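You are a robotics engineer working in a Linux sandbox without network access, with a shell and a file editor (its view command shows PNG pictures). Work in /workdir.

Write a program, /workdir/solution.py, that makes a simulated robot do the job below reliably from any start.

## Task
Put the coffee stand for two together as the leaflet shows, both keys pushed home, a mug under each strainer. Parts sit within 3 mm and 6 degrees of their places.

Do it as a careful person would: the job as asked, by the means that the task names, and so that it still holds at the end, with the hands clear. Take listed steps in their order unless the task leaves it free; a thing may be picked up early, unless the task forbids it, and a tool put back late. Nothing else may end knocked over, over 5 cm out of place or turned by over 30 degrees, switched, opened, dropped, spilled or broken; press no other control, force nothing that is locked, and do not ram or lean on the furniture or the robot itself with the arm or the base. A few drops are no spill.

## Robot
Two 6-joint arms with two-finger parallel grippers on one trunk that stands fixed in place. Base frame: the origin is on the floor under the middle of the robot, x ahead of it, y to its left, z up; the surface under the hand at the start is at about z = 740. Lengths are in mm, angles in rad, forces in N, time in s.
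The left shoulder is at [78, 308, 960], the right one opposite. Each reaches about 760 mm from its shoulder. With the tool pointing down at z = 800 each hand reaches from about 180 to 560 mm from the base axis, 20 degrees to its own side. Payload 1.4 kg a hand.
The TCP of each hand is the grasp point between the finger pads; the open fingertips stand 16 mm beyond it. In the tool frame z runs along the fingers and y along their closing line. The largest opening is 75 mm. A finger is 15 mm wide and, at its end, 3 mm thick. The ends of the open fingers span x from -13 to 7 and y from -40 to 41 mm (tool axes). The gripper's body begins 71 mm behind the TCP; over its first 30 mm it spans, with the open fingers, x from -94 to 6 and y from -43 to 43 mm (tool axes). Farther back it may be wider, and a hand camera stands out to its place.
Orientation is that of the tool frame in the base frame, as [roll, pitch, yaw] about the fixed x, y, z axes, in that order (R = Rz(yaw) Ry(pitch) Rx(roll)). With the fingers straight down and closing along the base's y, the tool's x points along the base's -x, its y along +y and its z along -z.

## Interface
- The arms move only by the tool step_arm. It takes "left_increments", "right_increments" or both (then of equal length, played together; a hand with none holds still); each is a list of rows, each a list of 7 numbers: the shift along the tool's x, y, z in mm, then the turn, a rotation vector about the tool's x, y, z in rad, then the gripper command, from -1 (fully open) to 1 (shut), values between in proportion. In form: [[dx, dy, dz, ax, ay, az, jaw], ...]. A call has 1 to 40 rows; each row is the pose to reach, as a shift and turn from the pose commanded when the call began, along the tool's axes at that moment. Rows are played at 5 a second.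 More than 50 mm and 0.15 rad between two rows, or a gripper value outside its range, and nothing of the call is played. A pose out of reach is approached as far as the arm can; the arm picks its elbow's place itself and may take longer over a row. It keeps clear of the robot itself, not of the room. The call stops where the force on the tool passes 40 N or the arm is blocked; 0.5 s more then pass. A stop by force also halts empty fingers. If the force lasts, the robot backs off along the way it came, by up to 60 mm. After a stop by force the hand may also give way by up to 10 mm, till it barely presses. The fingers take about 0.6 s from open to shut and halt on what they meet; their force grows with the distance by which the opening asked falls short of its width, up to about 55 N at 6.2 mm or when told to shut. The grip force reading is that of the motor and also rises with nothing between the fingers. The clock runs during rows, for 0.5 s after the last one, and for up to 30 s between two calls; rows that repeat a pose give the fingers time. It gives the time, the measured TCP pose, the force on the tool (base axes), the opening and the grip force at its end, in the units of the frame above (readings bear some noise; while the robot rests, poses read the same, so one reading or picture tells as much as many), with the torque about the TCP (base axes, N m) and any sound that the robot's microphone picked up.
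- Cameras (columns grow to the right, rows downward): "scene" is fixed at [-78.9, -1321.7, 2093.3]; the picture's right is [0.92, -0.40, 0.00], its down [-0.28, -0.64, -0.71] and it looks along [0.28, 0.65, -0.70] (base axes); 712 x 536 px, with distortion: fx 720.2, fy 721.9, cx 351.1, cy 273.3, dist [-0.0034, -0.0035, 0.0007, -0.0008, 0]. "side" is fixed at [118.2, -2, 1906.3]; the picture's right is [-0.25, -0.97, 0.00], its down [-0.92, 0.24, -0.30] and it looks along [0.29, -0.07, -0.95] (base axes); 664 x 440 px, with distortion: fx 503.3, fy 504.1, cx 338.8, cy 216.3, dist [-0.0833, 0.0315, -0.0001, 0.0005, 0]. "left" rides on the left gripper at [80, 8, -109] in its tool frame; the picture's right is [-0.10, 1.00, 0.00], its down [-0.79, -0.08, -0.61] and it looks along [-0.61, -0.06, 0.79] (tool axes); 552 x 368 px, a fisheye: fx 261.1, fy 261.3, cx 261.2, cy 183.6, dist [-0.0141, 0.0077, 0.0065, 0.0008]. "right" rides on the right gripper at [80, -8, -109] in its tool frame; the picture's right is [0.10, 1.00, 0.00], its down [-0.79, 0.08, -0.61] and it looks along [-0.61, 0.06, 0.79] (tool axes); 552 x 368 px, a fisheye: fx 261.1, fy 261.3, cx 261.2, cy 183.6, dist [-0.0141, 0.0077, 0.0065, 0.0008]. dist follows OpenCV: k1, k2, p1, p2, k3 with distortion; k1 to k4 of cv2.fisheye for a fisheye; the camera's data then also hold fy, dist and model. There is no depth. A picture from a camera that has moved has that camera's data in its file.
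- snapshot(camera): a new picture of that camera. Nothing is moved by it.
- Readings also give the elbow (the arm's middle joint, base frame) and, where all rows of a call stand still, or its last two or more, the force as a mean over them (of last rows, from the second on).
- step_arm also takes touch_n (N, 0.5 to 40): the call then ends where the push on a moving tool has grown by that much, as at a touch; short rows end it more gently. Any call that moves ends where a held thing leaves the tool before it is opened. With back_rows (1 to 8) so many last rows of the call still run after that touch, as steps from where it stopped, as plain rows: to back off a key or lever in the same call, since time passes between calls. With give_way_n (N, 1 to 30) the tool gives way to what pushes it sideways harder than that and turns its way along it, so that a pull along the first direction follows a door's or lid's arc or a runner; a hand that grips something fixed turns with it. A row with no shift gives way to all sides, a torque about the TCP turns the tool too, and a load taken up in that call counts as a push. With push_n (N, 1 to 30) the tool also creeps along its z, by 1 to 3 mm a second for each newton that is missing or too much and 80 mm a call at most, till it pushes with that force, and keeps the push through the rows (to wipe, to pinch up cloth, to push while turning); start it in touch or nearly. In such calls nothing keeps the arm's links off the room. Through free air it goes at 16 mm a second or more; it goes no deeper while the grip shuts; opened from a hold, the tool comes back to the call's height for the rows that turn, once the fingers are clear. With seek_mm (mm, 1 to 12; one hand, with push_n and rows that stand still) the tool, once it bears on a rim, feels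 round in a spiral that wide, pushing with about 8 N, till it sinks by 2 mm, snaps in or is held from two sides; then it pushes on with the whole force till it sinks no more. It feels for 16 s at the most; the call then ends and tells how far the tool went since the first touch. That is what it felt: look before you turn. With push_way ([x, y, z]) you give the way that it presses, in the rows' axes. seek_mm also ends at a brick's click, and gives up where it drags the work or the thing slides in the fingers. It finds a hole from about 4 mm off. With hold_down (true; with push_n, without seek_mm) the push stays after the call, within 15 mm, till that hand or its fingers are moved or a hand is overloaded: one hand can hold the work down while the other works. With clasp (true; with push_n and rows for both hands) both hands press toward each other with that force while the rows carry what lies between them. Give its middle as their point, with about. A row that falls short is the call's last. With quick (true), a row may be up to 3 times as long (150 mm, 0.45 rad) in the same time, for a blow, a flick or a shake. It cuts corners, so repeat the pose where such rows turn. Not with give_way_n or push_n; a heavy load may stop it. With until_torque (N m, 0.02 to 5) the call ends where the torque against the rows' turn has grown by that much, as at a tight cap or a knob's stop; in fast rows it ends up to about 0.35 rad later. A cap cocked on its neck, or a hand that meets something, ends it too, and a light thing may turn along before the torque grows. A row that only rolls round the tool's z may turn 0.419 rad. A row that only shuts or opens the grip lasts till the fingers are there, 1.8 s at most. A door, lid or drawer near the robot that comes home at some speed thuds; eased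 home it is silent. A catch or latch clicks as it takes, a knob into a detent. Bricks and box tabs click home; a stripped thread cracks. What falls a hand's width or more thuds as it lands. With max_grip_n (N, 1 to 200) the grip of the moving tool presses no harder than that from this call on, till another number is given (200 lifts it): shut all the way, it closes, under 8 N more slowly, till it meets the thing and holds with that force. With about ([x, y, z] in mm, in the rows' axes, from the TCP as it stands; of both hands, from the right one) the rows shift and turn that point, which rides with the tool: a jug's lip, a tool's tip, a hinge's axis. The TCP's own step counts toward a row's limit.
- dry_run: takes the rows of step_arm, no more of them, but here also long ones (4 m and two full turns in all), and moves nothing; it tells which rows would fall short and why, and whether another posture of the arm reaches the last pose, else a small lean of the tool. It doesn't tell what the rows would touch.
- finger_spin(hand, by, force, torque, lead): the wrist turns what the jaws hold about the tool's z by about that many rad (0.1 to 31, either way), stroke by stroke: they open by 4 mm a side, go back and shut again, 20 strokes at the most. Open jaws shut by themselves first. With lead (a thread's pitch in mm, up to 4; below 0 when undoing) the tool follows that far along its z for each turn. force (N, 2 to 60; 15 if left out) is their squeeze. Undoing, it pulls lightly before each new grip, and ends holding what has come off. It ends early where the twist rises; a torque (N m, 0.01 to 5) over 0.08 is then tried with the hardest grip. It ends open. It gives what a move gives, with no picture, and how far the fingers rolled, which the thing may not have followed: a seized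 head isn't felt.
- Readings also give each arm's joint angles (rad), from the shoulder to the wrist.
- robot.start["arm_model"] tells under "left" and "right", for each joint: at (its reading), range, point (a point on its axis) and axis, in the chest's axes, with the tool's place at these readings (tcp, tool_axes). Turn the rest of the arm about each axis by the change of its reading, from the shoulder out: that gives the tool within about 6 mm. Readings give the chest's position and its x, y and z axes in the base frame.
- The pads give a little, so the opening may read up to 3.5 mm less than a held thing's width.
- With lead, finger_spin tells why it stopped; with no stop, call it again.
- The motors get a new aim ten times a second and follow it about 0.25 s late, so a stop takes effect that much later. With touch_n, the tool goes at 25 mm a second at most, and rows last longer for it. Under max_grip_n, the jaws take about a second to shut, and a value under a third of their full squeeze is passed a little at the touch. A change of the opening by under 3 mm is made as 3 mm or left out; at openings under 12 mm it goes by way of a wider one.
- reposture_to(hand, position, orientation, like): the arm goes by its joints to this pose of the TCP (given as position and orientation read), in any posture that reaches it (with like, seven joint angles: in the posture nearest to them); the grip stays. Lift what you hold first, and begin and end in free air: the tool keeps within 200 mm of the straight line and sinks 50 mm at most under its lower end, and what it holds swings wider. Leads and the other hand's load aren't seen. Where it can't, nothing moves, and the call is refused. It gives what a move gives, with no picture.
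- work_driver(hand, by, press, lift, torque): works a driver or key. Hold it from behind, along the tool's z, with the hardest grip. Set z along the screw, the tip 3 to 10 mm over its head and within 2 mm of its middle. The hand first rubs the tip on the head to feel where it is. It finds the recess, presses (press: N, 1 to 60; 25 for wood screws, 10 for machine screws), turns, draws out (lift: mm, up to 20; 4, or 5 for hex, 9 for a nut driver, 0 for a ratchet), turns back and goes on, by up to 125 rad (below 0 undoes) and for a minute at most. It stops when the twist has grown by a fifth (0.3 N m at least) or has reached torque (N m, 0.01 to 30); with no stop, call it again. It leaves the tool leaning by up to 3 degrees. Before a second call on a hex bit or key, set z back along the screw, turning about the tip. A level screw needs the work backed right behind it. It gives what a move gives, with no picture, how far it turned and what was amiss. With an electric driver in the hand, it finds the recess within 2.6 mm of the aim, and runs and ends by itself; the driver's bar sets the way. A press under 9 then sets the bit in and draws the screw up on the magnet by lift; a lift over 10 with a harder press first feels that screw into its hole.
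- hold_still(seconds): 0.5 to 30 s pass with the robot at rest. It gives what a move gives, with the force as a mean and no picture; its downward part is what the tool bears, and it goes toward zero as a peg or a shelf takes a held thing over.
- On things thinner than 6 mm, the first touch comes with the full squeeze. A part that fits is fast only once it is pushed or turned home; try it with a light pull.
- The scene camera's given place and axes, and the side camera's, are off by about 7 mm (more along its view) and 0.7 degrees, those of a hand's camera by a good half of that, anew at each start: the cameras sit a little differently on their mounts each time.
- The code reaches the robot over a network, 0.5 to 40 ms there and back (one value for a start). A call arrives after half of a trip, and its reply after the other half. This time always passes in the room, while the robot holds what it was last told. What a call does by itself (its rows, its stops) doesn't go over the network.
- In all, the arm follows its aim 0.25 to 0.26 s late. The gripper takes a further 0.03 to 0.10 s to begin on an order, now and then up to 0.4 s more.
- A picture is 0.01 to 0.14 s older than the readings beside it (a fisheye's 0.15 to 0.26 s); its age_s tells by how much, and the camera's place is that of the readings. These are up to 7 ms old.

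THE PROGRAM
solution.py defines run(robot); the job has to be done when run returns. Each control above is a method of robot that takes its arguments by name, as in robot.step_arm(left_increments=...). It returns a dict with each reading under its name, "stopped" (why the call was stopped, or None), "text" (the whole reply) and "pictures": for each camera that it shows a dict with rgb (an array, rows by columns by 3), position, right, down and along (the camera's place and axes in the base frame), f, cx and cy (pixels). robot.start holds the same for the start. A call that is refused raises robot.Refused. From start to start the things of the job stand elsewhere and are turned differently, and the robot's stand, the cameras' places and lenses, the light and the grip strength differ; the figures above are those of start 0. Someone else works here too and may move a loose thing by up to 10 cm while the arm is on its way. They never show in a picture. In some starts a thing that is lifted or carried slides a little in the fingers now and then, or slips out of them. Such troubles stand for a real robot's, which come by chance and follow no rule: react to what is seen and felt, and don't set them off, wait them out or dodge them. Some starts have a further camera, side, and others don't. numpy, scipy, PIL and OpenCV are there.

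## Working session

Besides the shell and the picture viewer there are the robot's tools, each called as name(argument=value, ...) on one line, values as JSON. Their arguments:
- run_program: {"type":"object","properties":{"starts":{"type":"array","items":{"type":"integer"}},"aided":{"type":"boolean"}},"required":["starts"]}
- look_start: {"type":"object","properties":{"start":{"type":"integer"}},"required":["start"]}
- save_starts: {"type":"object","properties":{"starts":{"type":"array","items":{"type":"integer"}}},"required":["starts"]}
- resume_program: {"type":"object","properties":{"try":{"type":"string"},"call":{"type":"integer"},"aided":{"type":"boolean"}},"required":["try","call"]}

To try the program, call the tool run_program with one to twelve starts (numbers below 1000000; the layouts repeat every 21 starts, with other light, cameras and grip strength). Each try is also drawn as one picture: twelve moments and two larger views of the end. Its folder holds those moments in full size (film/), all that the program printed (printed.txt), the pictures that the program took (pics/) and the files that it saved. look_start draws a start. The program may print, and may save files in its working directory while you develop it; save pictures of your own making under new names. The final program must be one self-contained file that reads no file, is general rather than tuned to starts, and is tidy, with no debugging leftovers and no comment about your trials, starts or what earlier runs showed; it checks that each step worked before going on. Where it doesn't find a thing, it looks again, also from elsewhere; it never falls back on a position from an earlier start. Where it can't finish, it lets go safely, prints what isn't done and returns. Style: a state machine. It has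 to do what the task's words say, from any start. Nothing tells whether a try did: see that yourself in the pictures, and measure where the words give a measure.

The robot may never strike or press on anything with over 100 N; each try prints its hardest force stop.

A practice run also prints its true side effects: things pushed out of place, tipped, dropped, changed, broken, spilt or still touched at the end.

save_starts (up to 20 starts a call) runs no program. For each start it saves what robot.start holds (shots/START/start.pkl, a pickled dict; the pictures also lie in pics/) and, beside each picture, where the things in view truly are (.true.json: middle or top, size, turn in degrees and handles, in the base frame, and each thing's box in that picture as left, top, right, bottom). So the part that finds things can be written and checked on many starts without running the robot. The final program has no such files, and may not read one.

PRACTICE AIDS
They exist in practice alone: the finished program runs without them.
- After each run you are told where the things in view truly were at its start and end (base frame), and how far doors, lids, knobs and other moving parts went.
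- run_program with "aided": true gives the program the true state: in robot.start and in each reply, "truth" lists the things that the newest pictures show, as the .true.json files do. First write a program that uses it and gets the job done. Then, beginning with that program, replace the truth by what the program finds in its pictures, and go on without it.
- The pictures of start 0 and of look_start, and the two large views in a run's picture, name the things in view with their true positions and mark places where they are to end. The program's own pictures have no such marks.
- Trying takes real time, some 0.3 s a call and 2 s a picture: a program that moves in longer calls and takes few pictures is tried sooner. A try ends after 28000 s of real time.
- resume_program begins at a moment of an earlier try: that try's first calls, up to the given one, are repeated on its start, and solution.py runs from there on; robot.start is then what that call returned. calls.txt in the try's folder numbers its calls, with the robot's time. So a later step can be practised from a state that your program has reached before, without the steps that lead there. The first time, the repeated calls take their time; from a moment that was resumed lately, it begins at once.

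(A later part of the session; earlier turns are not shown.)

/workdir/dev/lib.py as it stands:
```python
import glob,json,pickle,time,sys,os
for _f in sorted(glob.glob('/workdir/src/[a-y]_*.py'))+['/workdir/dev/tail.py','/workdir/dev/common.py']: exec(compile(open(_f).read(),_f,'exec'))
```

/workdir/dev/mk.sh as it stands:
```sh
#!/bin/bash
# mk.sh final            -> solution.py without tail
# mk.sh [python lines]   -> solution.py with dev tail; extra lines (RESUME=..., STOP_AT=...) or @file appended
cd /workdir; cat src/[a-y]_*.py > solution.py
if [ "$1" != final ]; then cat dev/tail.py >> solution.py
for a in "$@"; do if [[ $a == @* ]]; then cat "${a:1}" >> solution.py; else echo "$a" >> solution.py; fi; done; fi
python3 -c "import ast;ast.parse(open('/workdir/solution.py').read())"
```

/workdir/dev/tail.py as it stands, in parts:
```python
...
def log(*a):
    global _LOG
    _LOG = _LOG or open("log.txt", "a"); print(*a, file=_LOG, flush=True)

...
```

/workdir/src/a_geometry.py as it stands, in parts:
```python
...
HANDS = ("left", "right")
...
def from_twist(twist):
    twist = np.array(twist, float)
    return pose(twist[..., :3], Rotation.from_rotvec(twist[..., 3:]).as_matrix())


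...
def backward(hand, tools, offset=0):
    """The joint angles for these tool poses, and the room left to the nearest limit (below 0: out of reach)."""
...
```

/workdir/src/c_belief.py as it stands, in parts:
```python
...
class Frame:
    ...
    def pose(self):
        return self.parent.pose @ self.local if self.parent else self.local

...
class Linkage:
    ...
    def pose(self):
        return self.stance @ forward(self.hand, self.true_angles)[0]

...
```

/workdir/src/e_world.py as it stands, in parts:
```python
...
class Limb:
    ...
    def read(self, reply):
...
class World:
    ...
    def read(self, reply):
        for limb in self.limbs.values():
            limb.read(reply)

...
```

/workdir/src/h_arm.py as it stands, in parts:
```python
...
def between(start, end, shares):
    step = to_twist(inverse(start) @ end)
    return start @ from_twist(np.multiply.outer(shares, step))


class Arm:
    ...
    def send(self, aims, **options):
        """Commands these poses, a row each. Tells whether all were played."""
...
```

```bash
cd /workdir; ls runs; cat runs/009_start12/log.txt | grep -v "truth" | cut -c1-230 | head -150
```

```text
002_start2
003_start2
004_start12
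005_start12
006_start12
007_start12
008_start12
009_start12
STATE #54 t=0 real=61 fit dish
  #55 93.9 r n7 d[-184.7  -31.3  -44. ] p[447.4 -66.  826.1] F[-8.5 -5.  -0.6] g67.7 51.5  
  #56 94.8 r n2 d[-1.4  0.1  9.8] p[447.4 -65.7 815.4] F[-2.7 -2.  -0.5] g67.7 51.9  
  #57 95.6 r n1 d[0. 0. 0.] p[447.4 -65.6 815.5] F[-3.  -1.2 -0.2] g67.7 52.6  
LOOK #58 right 2.3s boa:0.71/294 bas:0.84/257 dis:0.64/254 lea:0.50/65 key:0.81/36 | 
     dish held in base [ 58.7   0.3  53.1   0.   -1.1 -44.4] sd [0.39 0.34 0.56 0.44 0.43 1.43] off grasp [-1.   0.7  1.2  0.8 -1.2  0.7]
STATE #58 t=96 real=68 insert dish
  #59 97.1 r n1 d[-1.4  0.8  6.6] p[447.1 -63.7 807.1] F[-8.8 -7.1  0.7] g67.7 51.8  
  #60 97.8 r n1 d[-0.7  0.3  4.9] p[447.6 -61.4 802.4] F[ 9.3  5.6 -0.6] g67.7 52.3  
  #61 98.8 r n2 d[ 1.8 -0.5  0.3] p[445.8 -65.7 798.3] F[-7.6 -5.2 -0.6] g67.7 51.3  
  #62 99.7 r n2 d[-2.7  0.3 -4. ] p[447.8 -62.  804. ] F[ 2.8  0.9 -0.5] g67.7 52.1  
  #63 100.7 r n2 d[ 1.4 -0.   1.9] p[447.7 -62.5 803.8] F[-1.1 -1.  -0.8] g67.7 52.2  
  #64 101.6 r n2 d[0.9 0.2 1.6] p[446.9 -63.7 801.7] F[ 0.1  0.9 -0.4] g67.7 51.7  
  #65 102.6 r n2 d[-0.5  0.1 -0.5] p[446.9 -63.3 803.2] F[-1.6 -1.1 -1.3] g67.7 51.7  
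  #66 103.5 r n1 d[-0.3 -0.1  3.1] p[448.  -62.6 801.6] F[5.9 4.  0.2] g67.7 51.8  
  #67 104.5 r n1 d[0.9 0.5 3. ] p[447.  -63.9 796.8] F[ 7.2  6.2 -0.8] g67.7 51.8  
  #68 105.2 r n1 d[-0.7  0.3  3. ] p[446.7 -63.  795. ] F[ 0.   0.2 -0.7] g67.7 52.0  
  #69 106.0 r n1 d[-0.1 -0.4  3. ] p[446.9 -62.8 794.5] F[-2.8 -1.6  0.7] g67.7 52.2  
  #70 106.7 r n1 d[ 0.1 -0.4  3. ] p[446.9 -63.7 793.2] F[0.9 0.4 1.5] g67.7 52.0  
  #71 107.5 r n1 d[-0.6  0.1  3. ] p[446.8 -63.6 793.1] F[-1.  -0.7  2.5] g67.7 52.0  
  #72 108.2 r n1 d[-0.6 -0.1  3. ] p[447.1 -63.9 793. ] F[-3.1 -2.7  3.4] g67.7 51.5  
  #73 109.0 r n1 d[-0.7  0.4  3. ] p[447.  -64.1 793.3] F[4.8 2.9 4.4] g67.7 51.9  
  #74 109.7 r n1 d[-0.9  0.4  3. ] p[446.1 -63.  792.8] F[2.9 2.3 6.1] g67.7 52.1  
  #75 110.7 r n2 d[  2.7   0.3 -11.6] p[446.6 -63.5 793.3] F[2.9 2.5 1.9] g67.7 51.8  
STATE #75 t=111 real=88 release dish
  #76 112.0 r n3 d[0. 0. 0.] p[448.  -62.4 793. ] F[2.2 1.5 1. ] g74.9 0.1  
  #77 112.8 r n1 d[ 0.2  0.  -5.7] p[446.9 -63.2 793.6] F[ 3.7  1.3 -0.4] g74.9 0.2  
  #78 113.5 r n1 d[ -0.6  -0.4 -11. ] p[445.9 -63.7 800.8] F[ 1.7  2.6 -0.4] g74.9 0.0  
  #79 114.3 r n1 d[-1.4 -0.9 -9.6] p[447.9 -61.7 811.4] F[-4.9 -2.9 -0.6] g74.9 0.0  
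  #80 115.0 r n1 d[ 1.4 -0.2 -4.7] p[448.6 -62.8 815.6] F[ 4.9  4.2 -0.3] g74.9 0.0  
  #81 116.0 r n2 d[  1.3   0.7 -17.6] p[446.3 -63.7 832.2] F[-0.8 -0.8 -1.5] g74.9 0.0  
  #82 117.0 r n2 d[  0.5   0.  -18.6] p[446.5 -63.5 851.6] F[ 4.5  2.6 -0.2] g74.9 0.0  
  #83 117.7 r n1 d[0. 0. 0.] p[446.6 -63.6 851.3] F[ 1.5  0.9 -0.6] g74.9 0.1  
LOOK #84 right 1.8s boa:0.69/359 bas:0.82/273 dis:0.81/168 lea:0.57/85 key:0.76/34 mug:0.34/20 | 
     dish fitted in base [ 56.    0.1  30.8   0.3   0.7 -45.2] sd [0.46 0.35 0.75 0.76 0.72 1.88]
STATE #84 t=118 real=96 choose dish
  #85 122.8 r n20 d[ 482.4  -18.4 -148.5] p[ 213.6 -482.4 1011.3] F[ 2.  -0.9  1.9] g74.9 0.0  
LOOK #86 side 1.6s boa:0.71/273 lea:0.83/233 bas:0.77/162 pos:0.70/82 pos:0.67/78 str:0.75/64 mug:0.76/62 str:0.86/56 mug:0.78/53 dis:0.74/53 dis:0.75/48 cre:0.81/32 key:0.75/23 key:0.80/20 | 
     dish fitted in base [ 55.9   0.2  30.6   0.3   0.8 -45.2] sd [0.4  0.32 0.68 0.75 0.69 1.87]
PLAN dish 5.2s right w70 tcp[-4.5 -2.6 23.8] z[ 0.3   0.17 -0.94] > seat [-56.  -0.  30.] cost 2.2
STATE #86 t=123 real=106 fetch dish
  #87 131.3 r n11 d[128.1 299.6 165.3] p[ 414.3 -253.2  815. ] F[ 0.8 -1.4  1.5] g74.9 0.1  
  #88 132.1 r n1 d[0. 0. 0.] p[ 414.4 -253.7  815. ] F[-0.5 -0.1  0.3] g74.9 0.1  
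LOOK #89 right 2.5s boa:0.72/283 bas:0.66/228 dis:0.58/197 lea:0.58/94 mug:0.70/102 str:0.77/91 dis:0.79/63 | 
     dish loose in base [261.5  -8.1  -0.4   0.1   0.1  32.7] sd [0.24 0.29 0.39 0.18 0.17 0.35]
  #90 133.3 r n1 d[0.3 2.3 2.1] p[ 414.9 -252.   810.8] F[-1.9 -0.5 -0.4] g74.9 0.0  
  #91 134.1 r n1 d[-1.   0.8 10. ] p[ 418.6 -252.7  802.1] F[-1.5 -0.1  0.9] g74.9 0.0  
  #92 134.8 r n1 d[-1.1  0.1 10.6] p[ 423.2 -253.6  792.3] F[-3.4 -1.   0.7] g74.9 0.0  
  #93 135.6 r n1 d[-0.6 -0.9  9.9] p[ 427.4 -255.8  784.7] F[-0.5  0.4  1.5] g74.9 0.1  
  #94 136.6 r n2 d[ 1.6 -1.3  1.2] p[ 426.4 -257.1  781.7] F[-1.5 -0.1 -0.4] g74.9 0.1  
  #95 137.5 r n2 d[ 0.4  0.2 -1.6] p[ 425.2 -257.1  781.3] F[ 1.3  0.  -0.6] g74.9 0.0  
  #96 138.4 r n2 d[-0.8  0.8 -1.7] p[ 425.2 -257.   781.8] F[ 0.8  0.3 -0.4] g74.9 0.1  
  #97 139.4 r n2 d[-0.7  0.7 -1.2] p[ 424.1 -256.4  781.9] F[-0.3 -0.5 -0.2] g74.9 0.0  
  #98 140.3 r n2 d[-1.8  0.7 -0.7] p[ 425.6 -256.2  784.4] F[-0.3  0.3  0.1] g74.9 0.1  
  #99 141.1 r n1 d[-0.3  0.4  6.8] p[ 428.9 -256.   781.2] F[-1.6  0.1  0.8] g74.9 0.1  
  #100 142.1 r n1 d[ 1.2 -1.1  9.7] p[ 430.8 -259.4  771.4] F[-6.1  0.1  1.9] g74.9 0.1  
  #101 142.8 r n1 d[1.  1.  6.1] p[ 431.1 -258.8  765.1] F[ 4.2  2.1 -1.8] g74.9 0.1  
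  #102 143.6 r n1 d[-1.2  0.4  7. ] p[ 433.6 -260.8  759.2] F[-3.9 -0.5  1. ] g74.9 0.1  
  #103 144.5 r n2 d[0.  0.8 0.4] p[ 434.4 -260.   759.1] F[0.3 0.5 0.7] g74.9 0.1  
  #104 145.9 r n3 d[0. 0. 0.] p[ 434.8 -259.3  758.9] F[0.3 0.4 0.2] g69.1 51.9  
  #105 146.6 r n1 d[-2.3 -0.2 -6.9] p[ 430.9 -259.2  760.2] F[ 0.4 -1.1 -1.5] g69.1 52.4  
  #106 147.4 r n1 d[ -7.2   1.1 -11.7] p[ 437.7 -259.9  775.5] F[ 0.3 -0.2 -1.7] g69.1 51.3  
  #107 148.1 r n1 d[ 1.1 -1.1 -5.9] p[ 433.7 -259.1  780.5] F[ 0.  -0.7 -2. ] g69.1 52.1  
STATE #107 t=148 real=128 carry dish
  #108 148.9 r n1 d[0. 0. 0.] p[ 433.6 -259.1  780.4] F[ 0.   0.7 -1.3] g69.1 51.7  
LOOK #109 right 2.2s boa:0.73/257 dis:0.71/246 bas:0.61/220 lea:0.65/88 str:0.77/63 mug:0.81/24 str:0.69/26 | 
     dish held in base [259.1  -9.2  22.2  -0.4   1.1  33.2] sd [0.47 0.49 0.54 0.3  0.3  1.5 ] off grasp [-0.5  0.1  0.4  0.  -0.5  0.2]
PLAN dish 0.0s right w70 tcp[-4.  -2.2 23.6] z[ 0.3   0.17 -0.94] > seat [-56.   0.  30.] cost 1.3
STATE #109 t=149 real=130 fit dish
  #110 153.2 r n15 d[114.4 272.2 -82.6] p[445.8  43.6 818.4] F[-8.5 -6.5 -1.5] g69.1 51.8  
  #111 154.2 r n2 d[0.3 0.  5.8] p[447.3  46.1 814. ] F[1.8 2.7 0.8] g69.1 52.2  
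  #112 155.1 r n2 d[ 1.7 -0.8  0.7] p[446.3  45.5 813. ] F[-2.9 -2.7 -1.1] g69.1 51.7  
  #113 155.9 r n1 d[0. 0. 0.] p[446.7  44.8 813. ] F[ 0.  -0.6 -0.1] g69.1 51.7  
LOOK #114 right 2.3s boa:0.73/462 dis:0.76/250 bas:0.78/234 pos:0.66/147 dis:0.70/129 pos:0.71/97 lea:0.66/56 key:0.79/46 key:0.72/40 | 
     dish held in base [-54.7   0.5  52.9   0.2  -0.6 104.1] sd [0.4  0.35 0.42 0.29 0.29 1.43] off grasp [-1.3  0.   1.6 -0.5 -0.5 -0.5]
STATE #114 t=156 real=140 insert dish
  #115 157.3 r n1 d[1.4 0.6 6.2] p[446.7  44.2 808.6] F[-0.1  0.6  1.1] g69.1 51.7  
  #116 158.0 r n1 d[1.3 1.6 8.4] p[445.8  45.2 797.2] F[-3.9 -4.   0.3] g69.1 51.8  
  #117 159.0 r n2 d[-2.1  0.2 -2.5] p[446.5  45.7 797.4] F[-7.4 -6.2 -1. ] g69.1 52.0  
  #118 160.1 r n2 d[-1.2  0.3 -2.6] p[446.   45.3 797.9] F[-7.  -5.6 -0.8] g69.1 51.9  
  #119 161.1 r n2 d[-1.7  0.3 -1.9] p[446.2  47.4 800.2] F[ 0.3  0.6 -0.6] g69.1 51.9  
  #120 162.0 r n2 d[ 0.5 -1.1 -0.2] p[446.1  45.2 801.1] F[-5. -4.  0.] g69.1 52.1  
  #121 163.0 r n2 d[-0.7  0.4  1.2] p[448.4  48.6 806.4] F[-1.8 -0.6 -0.2] g69.1 52.2  
  #122 163.7 r n1 d[ 3.7 -0.5  1.8] p[446.8  44.7 801.2] F[ 3.2  3.6 -0.4] g69.1 52.2  
  #123 164.5 r n1 d[-0.   1.2  3.1] p[446.9  46.5 800.6] F[-0.8 -1.9 -0.5] g69.1 51.9  
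  #124 165.2 r n1 d[ 1.3 -0.1  2.7] p[446.5  47.2 797.1] F[ 5.5  5.9 -0.9] g69.1 51.5  
  #125 166.0 r n1 d[ 1.4 -0.8  2.6] p[447.   45.5 794.6] F[-7.8 -7.4  0.5] g69.1 52.2  
  #126 166.7 r n1 d[0.6 0.7 2.9] p[446.4  46.2 791.8] F[-1.2 -2.2 -0.1] g69.1 52.0  
  #127 167.5 r n1 d[ 0.6 -0.2  2.9] p[447.1  46.4 790.5] F[6. 6. 0.] g69.1 52.0  
  #128 168.2 r n1 d[1.2 0.2 2.7] p[445.8  47.4 789.6] F[0.8 0.5 1.1] g69.1 51.9  
  #129 169.0 r n1 d[ 1.  -1.5  2.8] p[447.2  46.1 789.5] F[1.4 0.7 2.7] g69.1 51.9  
  #130 169.7 r n1 d[1.1 0.5 2.8] p[446.8  46.4 789.4] F[0.  0.4 4.6] g69.1 52.6  
  #131 170.5 r n1 d[ 1.  -0.1  2.7] p[446.7  46.8 789. ] F[-1.9 -0.5  4.9] g69.1 51.5  
  #132 171.2 r n1 d[ 1.2 -0.4  2.7] p[447.1  46.4 788.9] F[-8.5 -7.   3.3] g69.1 52.0  
  #133 172.0 r n1 d[1.2 0.2 2.7] p[446.9  46.6 789. ] F[-3.3 -2.5  6.3] g69.1 52.4  
  #134 173.0 r n2 d[ -6.2   1.4 -15. ] p[446.   47.4 789.9] F[-1.9 -2.8 -1.2] g69.1 51.5  
STATE #134 t=173 real=160 release dish
  #135 174.1 r n3 d[0. 0. 0.] p[445.8  47.5 789.6] F[-3.2 -2.   0.3] g74.9 0.0  
  #136 174.9 r n1 d[ 0.3 -0.  -5.8] p[445.3  46.7 789.5] F[ 1.8  0.1 -0.8] g74.9 0.2  
  #137 175.6 r n1 d[ -0.2   0.1 -11.3] p[442.5  45.1 799.9] F[ 8.2  7.  -2. ] g74.9 0.0  
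  #138 176.4 r n1 d[ 0.3 -0.9 -6.2] p[442.3  42.7 806.2] F[ 3.4  2.4 -0.5] g74.9 0.0  
  #139 177.1 r n1 d[ 0.8  0.5 -5.4] p[438.6  39.9 809.3] F[-4.6 -4.7 -0.3] g74.9 0.0  
  #140 178.1 r n2 d[ -0.1  -0.2 -17.8] p[437.   36.9 826.9] F[ 1.6  0.4 -1. ] g74.9 0.0  
  #141 179.0 r n2 d[  2.    0.4 -17.9] p[431.1  31.6 844.8] F[3.4 2.6 0.7] g74.9 0.1  
  #142 179.8 r n1 d[0. 0. 0.] p[431.   31.6 844.6] F[ 0.5  1.4 -0.9] g74.9 0.0  
LOOK #143 right 1.6s boa:0.73/492 bas:0.76/268 dis:0.80/161 pos:0.68/147 dis:0.72/120 pos:0.67/119 lea:0.59/85 key:0.76/43 key:0.73/39 | 
     dish fitted in base [-56.6   0.9  29.6   1.6  -0.9 105.3] sd [0.54 0.43 0.64 0.46 0.47 2.04]
STATE #143 t=180 real=166 choose dish
  #144 184.7 r n19 d[ 439.6 -208.8 -319.2] p[ 212.6 -481.4 1010.4] F[ 2.  -0.4  1.6] g74.9 0.0  
LOOK #145 side 1.3s boa:0.72/271 lea:0.82/233 bas:0.78/154 pos:0.69/82 pos:0.65/78 str:0.78/63 mug:0.76/62 str:0.84/54 mug:0.77/53 dis:0.77/43 dis:0.87/39 cre:0.82/32 key:0.74/23 key:0.82/20 | 
     dish fitted in base [-56.8   1.   29.4   1.8  -0.9 105.2] sd [0.44 0.36 0.55 0.45 0.45 2.03]
PLAN mug 3.5s right w55 tcp[ 0.6  1.  49. ] z[-0.32 -0.56 -0.77] > seat [-56.   0.  33.] cost 1.5
STATE #145 t=185 real=174 fetch mug
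  #146 189.8 r n3 d[0. 0. 0.] p[ 212.5 -481.3 1010.3] F[0.8 0.3 0.4] g74.9 0.1  
  #147 193.2 r n14 d[ 42.2 414.6 174.5] p[ 558.8 -260.8  826.8] F[-0.2 -0.9  2.3] g74.9 0.1  
  #148 193.9 r n1 d[0. 0. 0.] p[ 558.7 -260.8  826.9] F[ 0.3 -0.1  1.1] g74.9 0.1  
LOOK #149 right 1.8s mug:0.57/258 boa:0.74/231 lea:0.60/144 mug:0.71/109 str:0.69/65 bas:0.77/18 str:0.40/20 | 
     mug loose in base [ 272.   145.3    0.6   -0.3    0.4 -171.9] sd [0.22 0.33 0.38 0.15 0.14 0.23]
  #150 195.2 r n1 d[2.1 0.9 0.3] p[ 558.  -259.3  825.9] F[ 0.  -0.9 -0.3] g74.9 0.0  
  #151 195.9 r n1 d[-0.3  0.5 10.6] p[ 561.6 -258.8  815.3] F[-7.9 -2.5  0.8] g74.9 0.2  
  #152 196.7 r n1 d[-4.6 -1.2 11. ] p[ 570.6 -265.2  810.5] F[-7.7 -0.6  1.5] g74.9 0.0  
  #153 197.6 r n1 d[ 0.7  1.5 11.2] p[ 577.4 -268.1  800.9] F[ 2.2  0.5 -0.5] g74.9 0.0  
  #154 198.6 r n2 d[ 0.6  1.3 -0.9] p[ 577.1 -265.9  801.1] F[-4.5 -2.   0.7] g74.9 0.0  
  #155 199.3 r n1 d[-0.4  0.2  6.5] p[ 580.1 -267.3  796.2] F[-1.9 -0.8  0.2] g74.9 0.0  
  #156 200.2 r n1 d[-1.1  0.4  7. ] p[ 585.9 -268.3  792.7] F[ 5.6  0.9 -0.9] g74.9 0.0  
  #157 201.0 r n1 d[ 1.1 -1.   7.2] p[ 587.1 -271.8  785.7] F[-3.8  0.2  1.4] g74.9 0.0  
  #158 201.7 r n1 d[-1.6  1.8  6.6] p[ 595.1 -271.5  781.8] F[-2.7  0.   0.5] g74.9 0.1  
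  #159 202.7 r n2 d[ 1.7 -1.7 -0.9] p[ 592.3 -272.3  780. ] F[-4.8  0.8  0.2] g74.9 0.0  
  #160 203.8 r n2 d[-1.2  0.1 -0.9] p[ 592.4 -270.9  779.6] F[-7.2 -1.7  0.6] g74.9 0.0  
  #161 204.8 r n2 d[-1.8 -1.2 -1. ] p[ 592.  -272.9  780. ] F[ 1.2 -0.1 -1.2] g74.9 0.1  
  #162 205.8 r n2 d[-1.2  0.8 -0.9] p[ 592.6 -272.6  780.8] F[-0.4 -0.7 -0.1] g74.9 0.0  
  #163 207.1 r n3 d[0. 0. 0.] p[ 592.3 -272.6  781.3] F[ 2.2  0.7 -0.3] g54.7 51.9  
  #164 207.8 r n1 d[-4.6 -0.1 -5.8] p[ 589.1 -273.2  783.4] F[ 1.5  1.1 -1.1] g54.7 51.4  
  #165 208.6 r n1 d[-9.8  1.4 -8.4] p[ 591.2 -271.6  795.3] F[-0.5 -0.4 -1.8] g54.7 52.1  
  #166 209.3 r n1 d[-5.9 -0.8 -5.5] p[ 593.4 -271.   804.6] F[ 8.   0.6 -3.4] g54.7 52.0  
STATE #166 t=209 real=196 carry mug
  #167 210.1 r n1 d[0. 0. 0.] p[ 593.1 -272.   803.8] F[-0.3 -0.5 -1. ] g54.7 51.8  
LOOK #168 right 2.2s mug:0.66/325 boa:0.80/159 lea:0.53/155 str:0.74/24 mug:0.90/16 | 
     mug held in base [ 272.3  145.9   23.2   -0.1    0.9 -176.1] sd [0.42 0.55 0.5  0.24 0.25 0.57] off grasp [ 0.2  0.6 -0.1 -2.6  0.3 -3.1]
PLAN mug 0.0s right w55 tcp[ 1.2  0.9 49. ] z[-0.28 -0.57 -0.77] > seat [-56.   0.  33.] cost 0.8
STATE #168 t=210 real=199 fit mug
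  #169 214.5 r n16 d[ 178.6  237.3 -199.6] p[446.8  45.1 848.7] F[-3.  -2.  -0.1] g53.3 44.9  
  #170 215.5 r n2 d[-1.3 -0.6  5.8] p[449.3  48.2 845.7] F[-6.4 -5.  -0.8] g53.3 45.2  
  #171 216.2 r n1 d[0. 0. 0.] p[449.6  48.6 844.6] F[-1.3 -1.6 -0.5] g53.3 44.9  
LOOK #172 right 2.5s boa:0.72/400 mug:0.61/320 bas:0.84/151 dis:0.75/123 lea:0.70/96 pos:0.65/60 key:0.77/39 key:0.68/39 pos:0.71/24 | 
     mug held in base [-52.3   0.   61.7   0.6  -1.8 -96.2] sd [0.3  0.38 0.32 0.22 0.24 0.59] off grasp [-1.6  0.   0.  -6.4 -1.2 -8. ]
STATE #172 t=216 real=209 insert mug
  #173 217.6 r n1 d[1.7 0.8 4.1] p[448.5  51.6 842.2] F[-3.4 -1.2 -0.3] g53.3 45.3  
  #174 218.3 r n1 d[ 3.9 -0.7  4.8] p[448.   51.5 835.2] F[-1.2 -0.1 -0.1] g53.3 45.2  
  #175 219.3 r n2 d[-0.6 -1.  -0.5] p[450.1  51.8 835.4] F[-2.5 -1.1 -0.7] g53.3 44.7  
```

View /workdir/runs/009_start12/film.png

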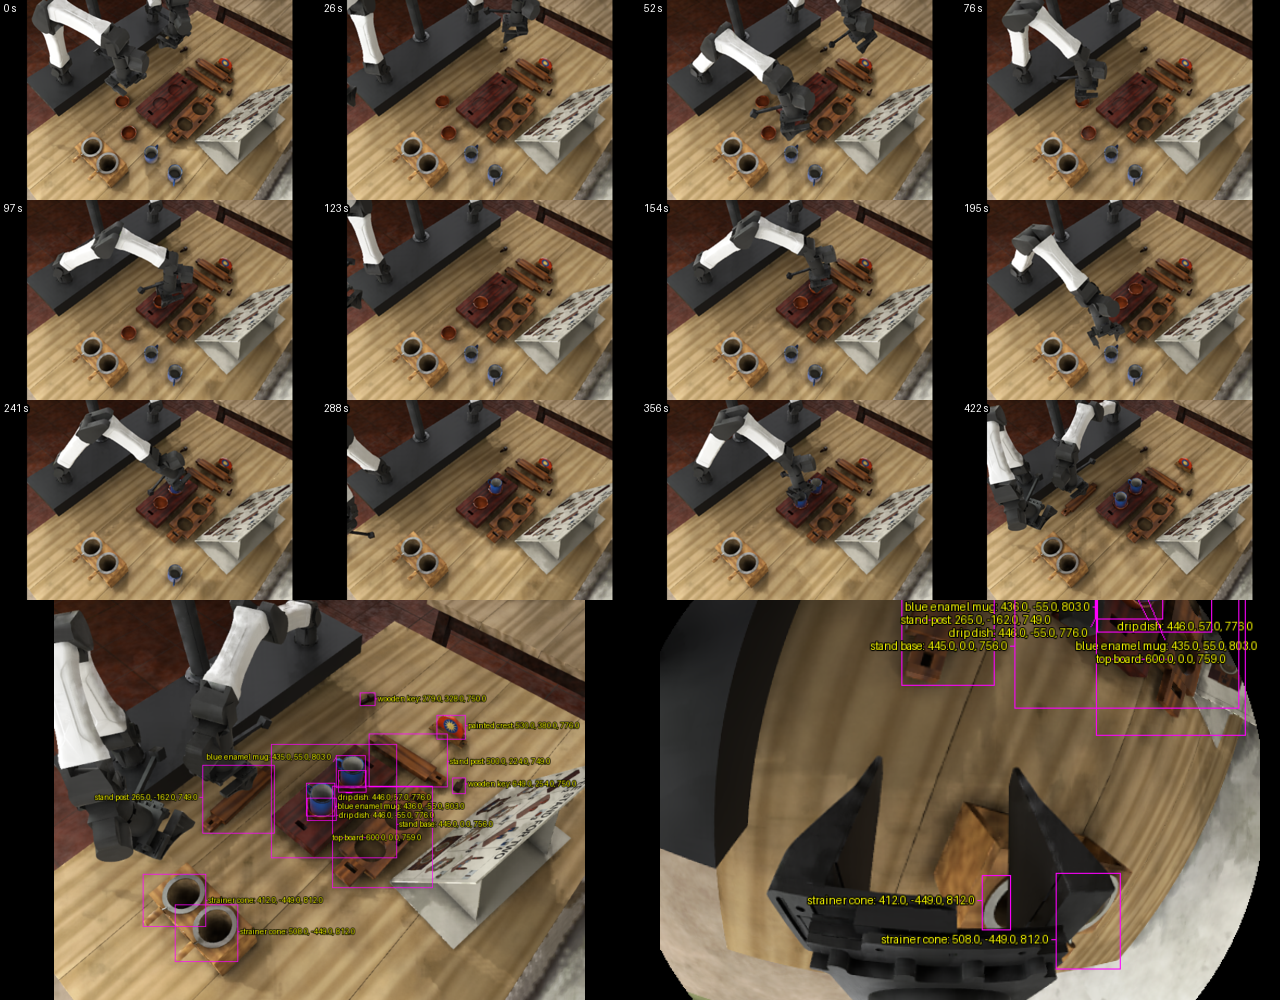

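```bash
cd /workdir; cat runs/009_start12/log.txt | grep -v "truth" | grep -v "^  #" | cut -c1-200 | sed -n '44,200p'; tail -12 runs/009_start12/log.txt | cut -c1-400
```

```text
STATE #210 t=247 real=255 choose mug
LOOK #213 side 1.3s boa:0.70/272 lea:0.81/233 bas:0.76/154 pos:0.70/82 pos:0.65/78 str:0.76/64 str:0.85/56 mug:0.78/55 mug:0.69/54 dis:0.75/43 cre:0.79/32 key:0.73/23 dis:0.61/21 key:0.82/20 | 
     mug fitted in base [-57.8   2.8  33.3  -0.6   2.  -90.5] sd [0.32 0.49 0.36 0.3  0.3  0.68]
PLAN mug 1.2s right w55 tcp[-0.4 -0.7 48.8] z[ 0.41  0.71 -0.57] > stop [ 638.  -255.1   -1.3] cost 5.8
STATE #213 t=253 real=262 fetch mug
LOOK #216 right 2.2s mug:0.75/207 lea:0.45/163 boa:0.77/108 | 
     mug loose in base [264.2 269.1   0.8   0.8  -0.   37.1] sd [0.29 0.44 0.47 0.22 0.19 0.35]
STATE #234 t=276 real=283 carry mug
LOOK #236 right 2.1s mug:0.66/175 lea:0.51/179 boa:0.80/17 | 
     mug held in base [263.6 264.8  14.1  -0.3   0.3  39.1] sd [0.64 0.9  0.77 0.48 0.32 0.38] off grasp [ 1.2  0.  -0.8  1.3  0.5  1.2]
PLAN mug 0.8s right w55 tcp[-1.2 -1.9 48.2] z[ 0.43  0.69 -0.58] > stop [ 641.6 -284.9   -1.4] cost 5.0
STATE #236 t=277 real=286 set_down mug
LOOK #240 right 2.1s mug:0.63/173 | 
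     mug held in base [ 635.5 -285.4   23.3   -0.4    0.   -86.6] sd [1.89 1.83 1.8  0.61 0.47 0.46] off grasp [0.8 0.4 0.2 1.9 1.1 1.1]
LOOK #266 right 1.8s mug:0.71/204 | 
     mug loose in base [ 646.2 -285.5    2.3   -0.6   -1.   -88.2] sd [1.5  1.35 1.28 0.41 0.41 0.51]
PLAN mug 0.2s right w55 tcp[ 1.2 -0.3 37.1] z[-0.55  0.15 -0.82] > seat [56.  0. 33.] cost 1.6
STATE #266 t=307 real=325 fetch mug
LOOK #270 right 1.8s mug:0.58/260 boa:0.67/79 lea:0.53/79 bas:0.51/65 str:0.50/24 | 
     mug loose in base [ 646.6 -283.3    2.1    0.1   -0.4  -89.1] sd [1.07 0.87 0.97 0.25 0.24 0.25]
STATE #287 t=330 real=346 carry mug
LOOK #289 right 2.1s mug:0.56/305 lea:0.50/76 boa:0.66/54 str:0.47/39 bas:0.70/24 | 
     mug held in base [ 645.8 -282.6   24.2   -0.    -0.1  -90.7] sd [1.15 0.93 1.   0.26 0.25 0.24] off grasp [ 1.8  0.6  0.6 -0.8  0.1 -1.2]
PLAN mug 0.0s right w55 tcp[ 2.1 -1.2 35.6] z[-0.56  0.13 -0.82] > seat [56.  0. 33.] cost 0.9
STATE #289 t=330 real=349 fit mug
LOOK #294 right 2.2s mug:0.51/343 bas:0.78/275 mug:0.57/265 boa:0.72/163 dis:0.73/124 dis:0.71/86 lea:0.44/69 pos:0.63/37 pos:0.64/27 str:0.72/15 | 
     mug held in base [ 55.9  -1.5  64.    0.4  -0.4 -89. ] sd [0.42 0.29 0.29 0.23 0.21 0.23] off grasp [ 0.8 -0.2  1.9 -0.2  0.3 -0.2]
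STATE #294 t=339 real=361 insert mug
STATE #316 t=357 real=385 release mug
LOOK #325 right 2.1s bas:0.75/391 mug:0.60/236 mug:0.52/219 boa:0.69/159 lea:0.47/96 dis:0.65/94 pos:0.65/78 dis:0.73/75 pos:0.61/55 str:0.62/38 key:0.71/27 str:0.28/18 | 
     mug fitted in base [ 55.9  -0.2  33.9   1.4  -1.  -90.7] sd [0.86 0.36 0.44 0.3  0.31 0.26]
STATE #325 t=364 real=393 choose mug
LOOK #327 side 1.1s boa:0.71/273 lea:0.82/233 bas:0.75/151 pos:0.70/82 pos:0.66/78 str:0.77/64 mug:0.71/58 str:0.85/55 mug:0.73/56 cre:0.86/32 key:0.74/23 dis:0.64/22 dis:0.65/21 key:0.82/20 | 
     mug fitted in base [ 56.1   0.2  33.8   1.4  -1.  -90.7] sd [0.64 0.33 0.39 0.29 0.3  0.26]
PLAN post 2.1s left w50 tcp[ 12.8   0.  109.4] z[-1.    0.    0.09] > stop [-515.2 -160.8    8.6] cost 7.1
STATE #327 t=369 real=400 fetch post
LOOK #331 left 2.8s boa:0.73/309 pos:0.69/216 pos:0.77/192 bas:0.72/166 cre:0.87/70 key:0.82/52 lea:0.68/46 | 
     post loose in base [-317.   -57.5    8.2  -69.5  -69.1  -69.5] sd [0.36 0.25 0.29 0.09 0.1  0.18]
STATE #343 t=387 real=421 carry post
LOOK #345 left 2.7s boa:0.76/293 pos:0.62/258 pos:0.72/174 bas:0.73/109 cre:0.79/89 lea:0.64/34 | 
     post held in base [-316.3  -52.7   30.9  -69.8  -69.8  -69.6] sd [0.71 0.4  0.89 0.18 0.27 0.86] off grasp [ 3.1  0.1 -0.8 -0.3 -0.7  0.1]
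PLAN post 0.6s left w50 tcp[ 13.4  -0.1 106.2] z[-1.  -0.   0.1] > stop [  45.5 -191.     8. ] cost 6.1
STATE #345 t=388 real=424 set_down post
LOOK #348 left 2.5s bas:0.66/175 pos:0.67/177 | post~6
     post held in base [  41.1 -192.7   33.5 -125.1   -4.8 -123.8] sd [0.98 0.67 1.54 0.23 0.36 1.06] off grasp [ 2.5  0.2 -1.3  0.2 -0.5  0. ]
LOOK #376 left 2.5s pos:0.63/185 bas:0.62/185 dis:0.76/31 str:0.61/15 | 
     post loose in base [  46.2 -191.2    8.6 -124.9   -6.2 -125.5] sd [1.28 0.58 1.25 0.21 0.43 1.43]
PLAN post 0.2s right w50 tcp[ 11.5   0.  118.2] z[-0.82  0.   -0.57] > seat [125.   0.  13.] cost 2.3
STATE #376 t=418 real=465 fetch post
!! None | right hand out of reach, approached as far as the arm can: row 9 (row 9: the arm would meet the other arm; short by 11.0 mm and 0.035 rad) right joints allow a turn about the tool's z of: [0
TROUBLE the right arm was stopped
STATE #378 t=422 real=469 recover post
END real=469
     post loose in base [  46.2 -191.2    8.6 -124.9   -6.2 -125.5] sd [1.28 0.58 1.25 0.21 0.43 1.43]
     truth stand post [500.0, 224.0, 749.0] -179.0 90 [740.0, 758.0]
     truth stand post [265.0, -162.0, 749.0] 95.0 90 [740.0, 758.0]
     truth stand base [445.0, 0.0, 756.0] -90.0 0 [740.0, 773.0]
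PLAN post 0.2s right w50 tcp[ 11.5   0.  118.2] z[-0.82  0.   -0.57] > seat [125.   0.  13.] cost 2.3
STATE #376 t=418 real=465 fetch post
  #377 420.1 r n3 d[0. 0. 0.] p[ 213.  -481.2 1011.8] F[0.7 0.6 1.1] g68.0 0.0  
  #378 422.5 r n13 d[155.2 173.1 110.3] p[ 288.9 -326.7  880.5] F[ 0.5 -1.6 -1.1] g68.0 0.0  
!! None | right hand out of reach, approached as far as the arm can: row 9 (row 9: the arm would meet the other arm; short by 11.0 mm and 0.035 rad) right joints allow a turn about the tool's z of: [0.0, -2.094]
TROUBLE the right arm was stopped
STATE #378 t=422 real=469 recover post
END real=469
```

```bash
cd /workdir; cat > tmp/j1.py <<'E'
exec(open('/workdir/dev/lib.py').read())
def calls(f):
    f=open(f,'rb')
    while True:
        try: yield pickle.load(f)
        except EOFError: return
s=pickle.load(open('/workdir/shots/12/start.pkl','rb'))
def rd(r,h): return pose(r[h+'_position'],Rotation.from_euler('xyz',r[h+'_orientation']).as_matrix())
aim={h:rd(s,h) for h in HANDS};prev={h:backward(h,aim[h])[0] for h in HANDS};pa=dict(prev)
rows=[]
for f in ('008','009'):
  for n,name,k,r in calls(f'/workdir/runs/{f}_start12/calls.pkl'):
    if name!='step_arm': continue
    h='left' if 'left_increments' in k else 'right';inc=np.array(k[h+'_increments'])
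    aim[h]=aim[h]@from_twist(inc[-1,:6]);qa=backward(h,aim[h])[0];q=backward(h,rd(r,h))[0]
    rows.append((n,h,len(inc),qa-pa[h],q-prev[h],qa-q,q,r[h+'_contact_force'],r[h+'_joint angles']));prev[h]=q;pa[h]=qa
pickle.dump(rows,open('/workdir/tmp/j1.pkl','wb'))
np.set_printoptions(precision=0,linewidth=200,formatter={'float':lambda x:'%5.0f'%x})
for n,h,c,da,dq,e,q,F,J in rows:
    if 110<=n<=134 or 55<=n<=66 or 37<=n<=50: print(n,c,'dA',da*1e3,'dq',dq*1e3,'e',e*1e3)
print(r['text'])
E
OMP_NUM_THREADS=1 python3 tmp/j1.py
```

```text
37 1 dA [   -1    11   -22    12     5   -13] dq [   -0    12   -25    13     4   -13] e [   -1     2    -3     4     1    -4]
38 1 dA [   -0    25    16   -41     0     0] dq [   -0    22    12   -37     0    -1] e [   -1     4     1    -1     1    -3]
39 1 dA [    0    29    18   -45     0     2] dq [   -0    27    21   -45     1    -0] e [   -1     6    -2    -1    -0    -1]
40 1 dA [    0    30    10   -40    -1     2] dq [   -0    31    11   -43    -1    -0] e [   -0     5    -3     2    -1     2]
41 1 dA [    0    18     6   -24    -0     1] dq [   -0    17     3   -20     2    -0] e [    1     6    -0    -3    -3     3]
42 1 dA [    1    19     8   -28    -2     2] dq [    0    21    10   -32    -3     1] e [    1     4    -1     1    -2     4]
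43 1 dA [    1    17     4   -19     0     2] dq [    2    18     3   -12     0     4] e [   -0     3    -1    -6    -2     1]
44 1 dA [   -1    18     5   -30    -0    -2] dq [   -3    16    -0   -27     2    -1] e [    2     5     4    -9    -4     0]
45 2 dA [    2     2     5    -3    -2    -1] dq [    4     2    11   -14    -1     2] e [   -1     4    -3     2    -4    -2]
46 2 dA [   -2    -1    -7    11    -1    -3] dq [   -3     3    -8    12    -1    -6] e [    0     1    -2     1    -4     1]
47 2 dA [    1    -4     1    -1     0     3] dq [    3     3    -7     7     0    -1] e [   -3    -6     7    -7    -4     4]
48 2 dA [   -3    -6     8    -8    -0     4] dq [   -4    -8    15   -14    -3     7] e [   -2    -5     0    -0    -2     1]
49 2 dA [    1     1    -7     7     3    -3] dq [   -1    -1    -1     3     2    -1] e [    0    -2    -5     4    -1    -2]
50 3 dA [    0     0     0     0     0     0] dq [    1     1    -8     7    -1    -3] e [   -0    -3     3    -4     0     2]
55 7 dA [   50   625 -1276   650   -10  -206] dq [   46   611 -1268   649    -9  -205] e [    2    10   -10     4    -4    -0]
56 2 dA [    3    15    11   -24    -6     2] dq [    3    22     3   -17    -8     2] e [    2     3    -3    -4    -1    -0]
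57 1 dA [    0     0     0     0     0     0] dq [    0     0    -1     1     0     0] e [    2     3    -2    -5    -1    -0]
59 1 dA [    0    -2    29   -35     5     5] dq [    3     2    28   -37     2     2] e [   -1    -2    -1    -3     2     3]
60 1 dA [   -3    -6    29   -32     8     9] dq [   -1    -3    22   -32    10    11] e [   -3    -4     6    -4     0     1]
61 2 dA [   -2    -3     7    -0    -2    -2] dq [   -5    -4    27   -13    -1    -2] e [    1    -2   -14     9    -1     0]
62 2 dA [    3     2   -20    13    -1    -0] dq [    4     1   -27    16     0     1] e [   -0    -2    -7     6    -2    -1]
63 2 dA [   -1     1     7    -3    -1    -2] dq [   -1     1    -2     2     0     0] e [   -0    -2     1     0    -3    -3]
64 2 dA [   -0    -1     9    -6    -1    -2] dq [   -1    -2    12    -8    -1     0] e [    1    -2    -2     2    -2    -5]
65 2 dA [    1     1    -3     2     0    -2] dq [    1     3   -11    11     1    -5] e [    0    -4     6    -6    -3    -2]
66 1 dA [   -0     0    11   -15    -1     3] dq [   -0     2     2    -9     0    -0] e [    0    -5    15   -12    -4     2]
110 15 dA [  598   427  -922   431   208  -623] dq [  595   429  -937   445   209  -627] e [    2    -8    10   -12    -4     1]
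111 2 dA [    1    -1    25   -36    -1    -3] dq [    3    -5    29   -43    -3    -2] e [   -1    -4     6    -5    -2     0]
112 2 dA [   -2     4    -3     7     2    -1] dq [   -0    -1     6    -2     2     1] e [   -3     1    -3     4    -2    -2]
113 1 dA [    0     0     0     0     0     0] dq [   -1     2    -3     4    -0     0] e [   -1    -1     0     1    -1    -2]
115 1 dA [   -1    12     4   -14     7    -7] dq [   -0     3    13   -15     0    -7] e [   -1     8    -9     2     6    -2]
116 1 dA [   -1    21    -7   -10    14    -7] dq [   -1    31   -15    -2    12    -6] e [   -1    -2    -1    -6     7    -3]
117 2 dA [    0   -10     9    -9     2    -1] dq [   -1     1    -2    -2     5    -5] e [    0   -13    10   -13     4     1]
118 2 dA [    1   -11    10    -7    -3     4] dq [   -0    -9    15   -10     0     0] e [    1   -15     5   -10     1     5]
119 2 dA [    1    -2    -5     3    -3     4] dq [    3    -6     3    -6    -2     8] e [    0   -11    -3    -1    -1     2]
120 2 dA [   -1     4    -8    10    -1    -4] dq [   -4    -4     4     5     2     0] e [    2    -3   -14     4    -4    -2]
121 2 dA [    2     8   -12     5    -3    -4] dq [    5     3   -26    14    -9    -0] e [   -0     2    -0    -4     1    -6]
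122 1 dA [   -3     1     8     1     5    -4] dq [   -3     4    12    -2     2    -9] e [    1    -1    -4    -1     4    -0]
123 1 dA [    1     4     5   -13     3     6] dq [    0     4    -5    -2     6     2] e [    1    -1     6   -12     1     3]
124 1 dA [    1     1    11   -12    -4     3] dq [    3    -4    22   -26    -6     7] e [   -1     3    -6     1     3    -0]
125 1 dA [   -2     9    -6     3     2    -3] dq [   -4     7    -3     3     4    -2] e [    2     5    -8     2     1    -1]
126 1 dA [    2     5     2    -7    -2    -1] dq [    2     6    -0    -4    -2     0] e [    1     4    -6    -1     0    -2]
127 1 dA [   -0     3     6   -11    -0    -1] dq [   -1     4    -2    -3     1    -2] e [    2     4     3   -10    -0    -2]
128 1 dA [    1     1    10   -12    -1     0] dq [    3     1     2    -2    -1     2] e [   -1     4    10   -20    -0    -4]
129 1 dA [   -3     2     9   -13     0    -2] dq [   -4     1    -2     1     1    -2] e [    0     5    21   -33    -1    -4]
130 1 dA [    1     1    10   -13    -0    -0] dq [    1    -7    15   -14     1    -3] e [    1    14    16   -33    -2    -1]
131 1 dA [    0     8    -5     1    -2     3] dq [    1     1    -1    -0    -0     1] e [    0    21    12   -32    -4     1]
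132 1 dA [   -0     8    -3    -0    -2     2] dq [   -1     4    -7     6    -0     1] e [    1    24    16   -39    -5     2]
133 1 dA [    1     4     4    -7    -1     1] dq [    1    -3     5    -4    -0     1] e [    1    31    15   -41    -6     3]
134 2 dA [    1   -27   -13    32     6    -5] dq [    2    -2    -0     2     1    -2] e [   -0     6     2   -12    -1    -0]
clock: 422.5
left_position: [260.0, -162.8, 829.1]
left_orientation: [3.102, 0.147, 1.569]
left_contact_force: [0.4, -0.9, -1.1]
left_moment: [-0.05, -0.01, -0.01]
left_finger_gap: 68.4
left_gripper_force: 0.1
left_joint angles: [1.19, 1.11, 0.0, 0.719, 1.162, 1.553, -0.379]
left_elbow: [154.8, 62.0, 1078.0]
right_position: [288.9, -326.7, 880.5]
right_orientation: [2.993, -0.34, 1.873]
right_contact_force: [0.5, -1.6, -1.1]
right_moment: [-0.05, -0.02, 0.02]
right_finger_gap: 68.0
right_gripper_force: 0.0
right_joint angles: [-0.494, 0.145, 0.0, 2.194, 0.944, 1.229, 0.777]
right_elbow: [111.0, -327.9, 1221.0]
right hand out of reach, approached as far as the arm can: row 9 (row 9: the arm would meet the other arm; short by 11.0 mm and 0.035 rad)
right joints allow a turn about the tool's z of: [0.0, -2.094]
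chest position: [0.2, -0.1, 959.9]
chest axes: [[1.0, 0.0, 0.0], [0.0, 1.0, 0.0], [0.0, 0.0, 1.0]]
```

```bash
cd /workdir; cat > tmp/x1.py <<'E'
RESUME='/workdir/runs/009_start12/ck/0114_insert.pkl'
def EXPERIMENT(m):
    arm=m.arms['right']
    def go(d,rows=1,hold=0,tag=''):
        goal=pose(d)@arm.aim
        aims=np.concatenate([between(arm.aim,goal,np.arange(1,rows+1)/rows),np.repeat([goal],hold,0)]) if hold else between(arm.aim,goal,np.arange(1,rows+1)/rows)
        arm.send(aims);r=m.robot.last
        qa=backward('right',arm.aim)[0];q=backward('right',arm.limb.reading)[0]
        log('X',tag,d,'err',(arm.limb.reading-arm.aim)[:3,3],'e',((qa-q)*1e3).round(),'J',r['right_joint angles'],'F',r['right_contact_force'],r['right_moment'])
    go((0,0,25),3)
    for k in range(6): go((0,0,0),tag='rest')
    for k in range(8): go((0,0,1),tag='up1')
    for k in range(8): go((0,0,-1),tag='dn1')
    for k in range(4): go((0,0,3),3,3,tag='up3h')
    for k in range(4): go((0,0,-3),3,3,tag='dn3h')
    for k in range(6): go((-1,0,0),tag='x-1')
    for k in range(6): go((1,0,0),tag='x+1')
    for k in range(4): go((-1,0,0),1,4,tag='x-1h')
    for k in range(4): go((1,0,0),1,4,tag='x+1h')
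    for k in range(4): go((0,0,0),tag='rest')
    for k in range(3):
        r=m.robot.hold_still(seconds=0.5);log('X hold',r['right_position'],r['right_joint angles'])
E
dev/mk.sh @tmp/x1.py
```

```text
(no output)
```

resume_program(try="runs/009_start12", call=114)

```text
start 12: the program ran to its end; ended at 215 s after 58 calls; force stops 0; side effects: duo dish0 is still touched; picture: runs/010_start12/film.png
truly, at the start (base frame, mm): stand post middle [500.0, 224.0, 749.0], turned -179.0 degrees; wooden key middle [279.0, 328.0, 750.0], turned -104.0 degrees; drip dish middle [437.0, -261.0, 748.0], turned -174.0 degrees; blue enamel mug middle [720.0, -273.0, 771.0], turned -55.0 degrees; strainer cone middle [412.0, -449.0, 812.0], turned 0.0 degrees; stand post middle [504.0, 316.0, 749.0], turned 180.0 degrees; wooden key middle [649.0, 254.0, 750.0], turned 96.0 degrees; drip dish middle [289.0, -165.0, 748.0], turned -32.0 degrees; blue enamel mug middle [588.0, -260.0, 771.0], turned 97.0 degrees; strainer cone middle [508.0, -449.0, 812.0], turned 0.0 degrees; top board middle [600.0, 0.0, 759.0], turned -90.0 degrees; painted crest middle [530.0, 380.0, 776.0], turned 0.0 degrees; stand base middle [445.0, 0.0, 756.0], turned -90.0 degrees
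truly, at the end (base frame, mm): stand post middle [500.0, 224.0, 749.0], turned -179.0 degrees; wooden key middle [279.0, 328.0, 750.0], turned -104.0 degrees; drip dish middle [445.0, 56.0, 825.0], turned -102.0 degrees; blue enamel mug middle [720.0, -273.0, 771.0], turned -55.0 degrees; strainer cone middle [412.0, -449.0, 812.0], turned 0.0 degrees; stand post middle [504.0, 316.0, 749.0], turned 180.0 degrees; wooden key middle [649.0, 254.0, 750.0], turned 96.0 degrees; drip dish middle [446.0, -55.0, 776.0], turned -18.0 degrees; blue enamel mug middle [588.0, -260.0, 771.0], turned 97.0 degrees; strainer cone middle [508.0, -449.0, 812.0], turned 0.0 degrees; top board middle [600.0, 0.0, 759.0], turned -90.0 degrees; painted crest middle [530.0, 380.0, 776.0], turned 0.0 degrees; stand base middle [445.0, 0.0, 756.0], turned -90.0 degrees; leaflet middle [806.0, 110.0, 873.0], turned -99.0 degrees
```

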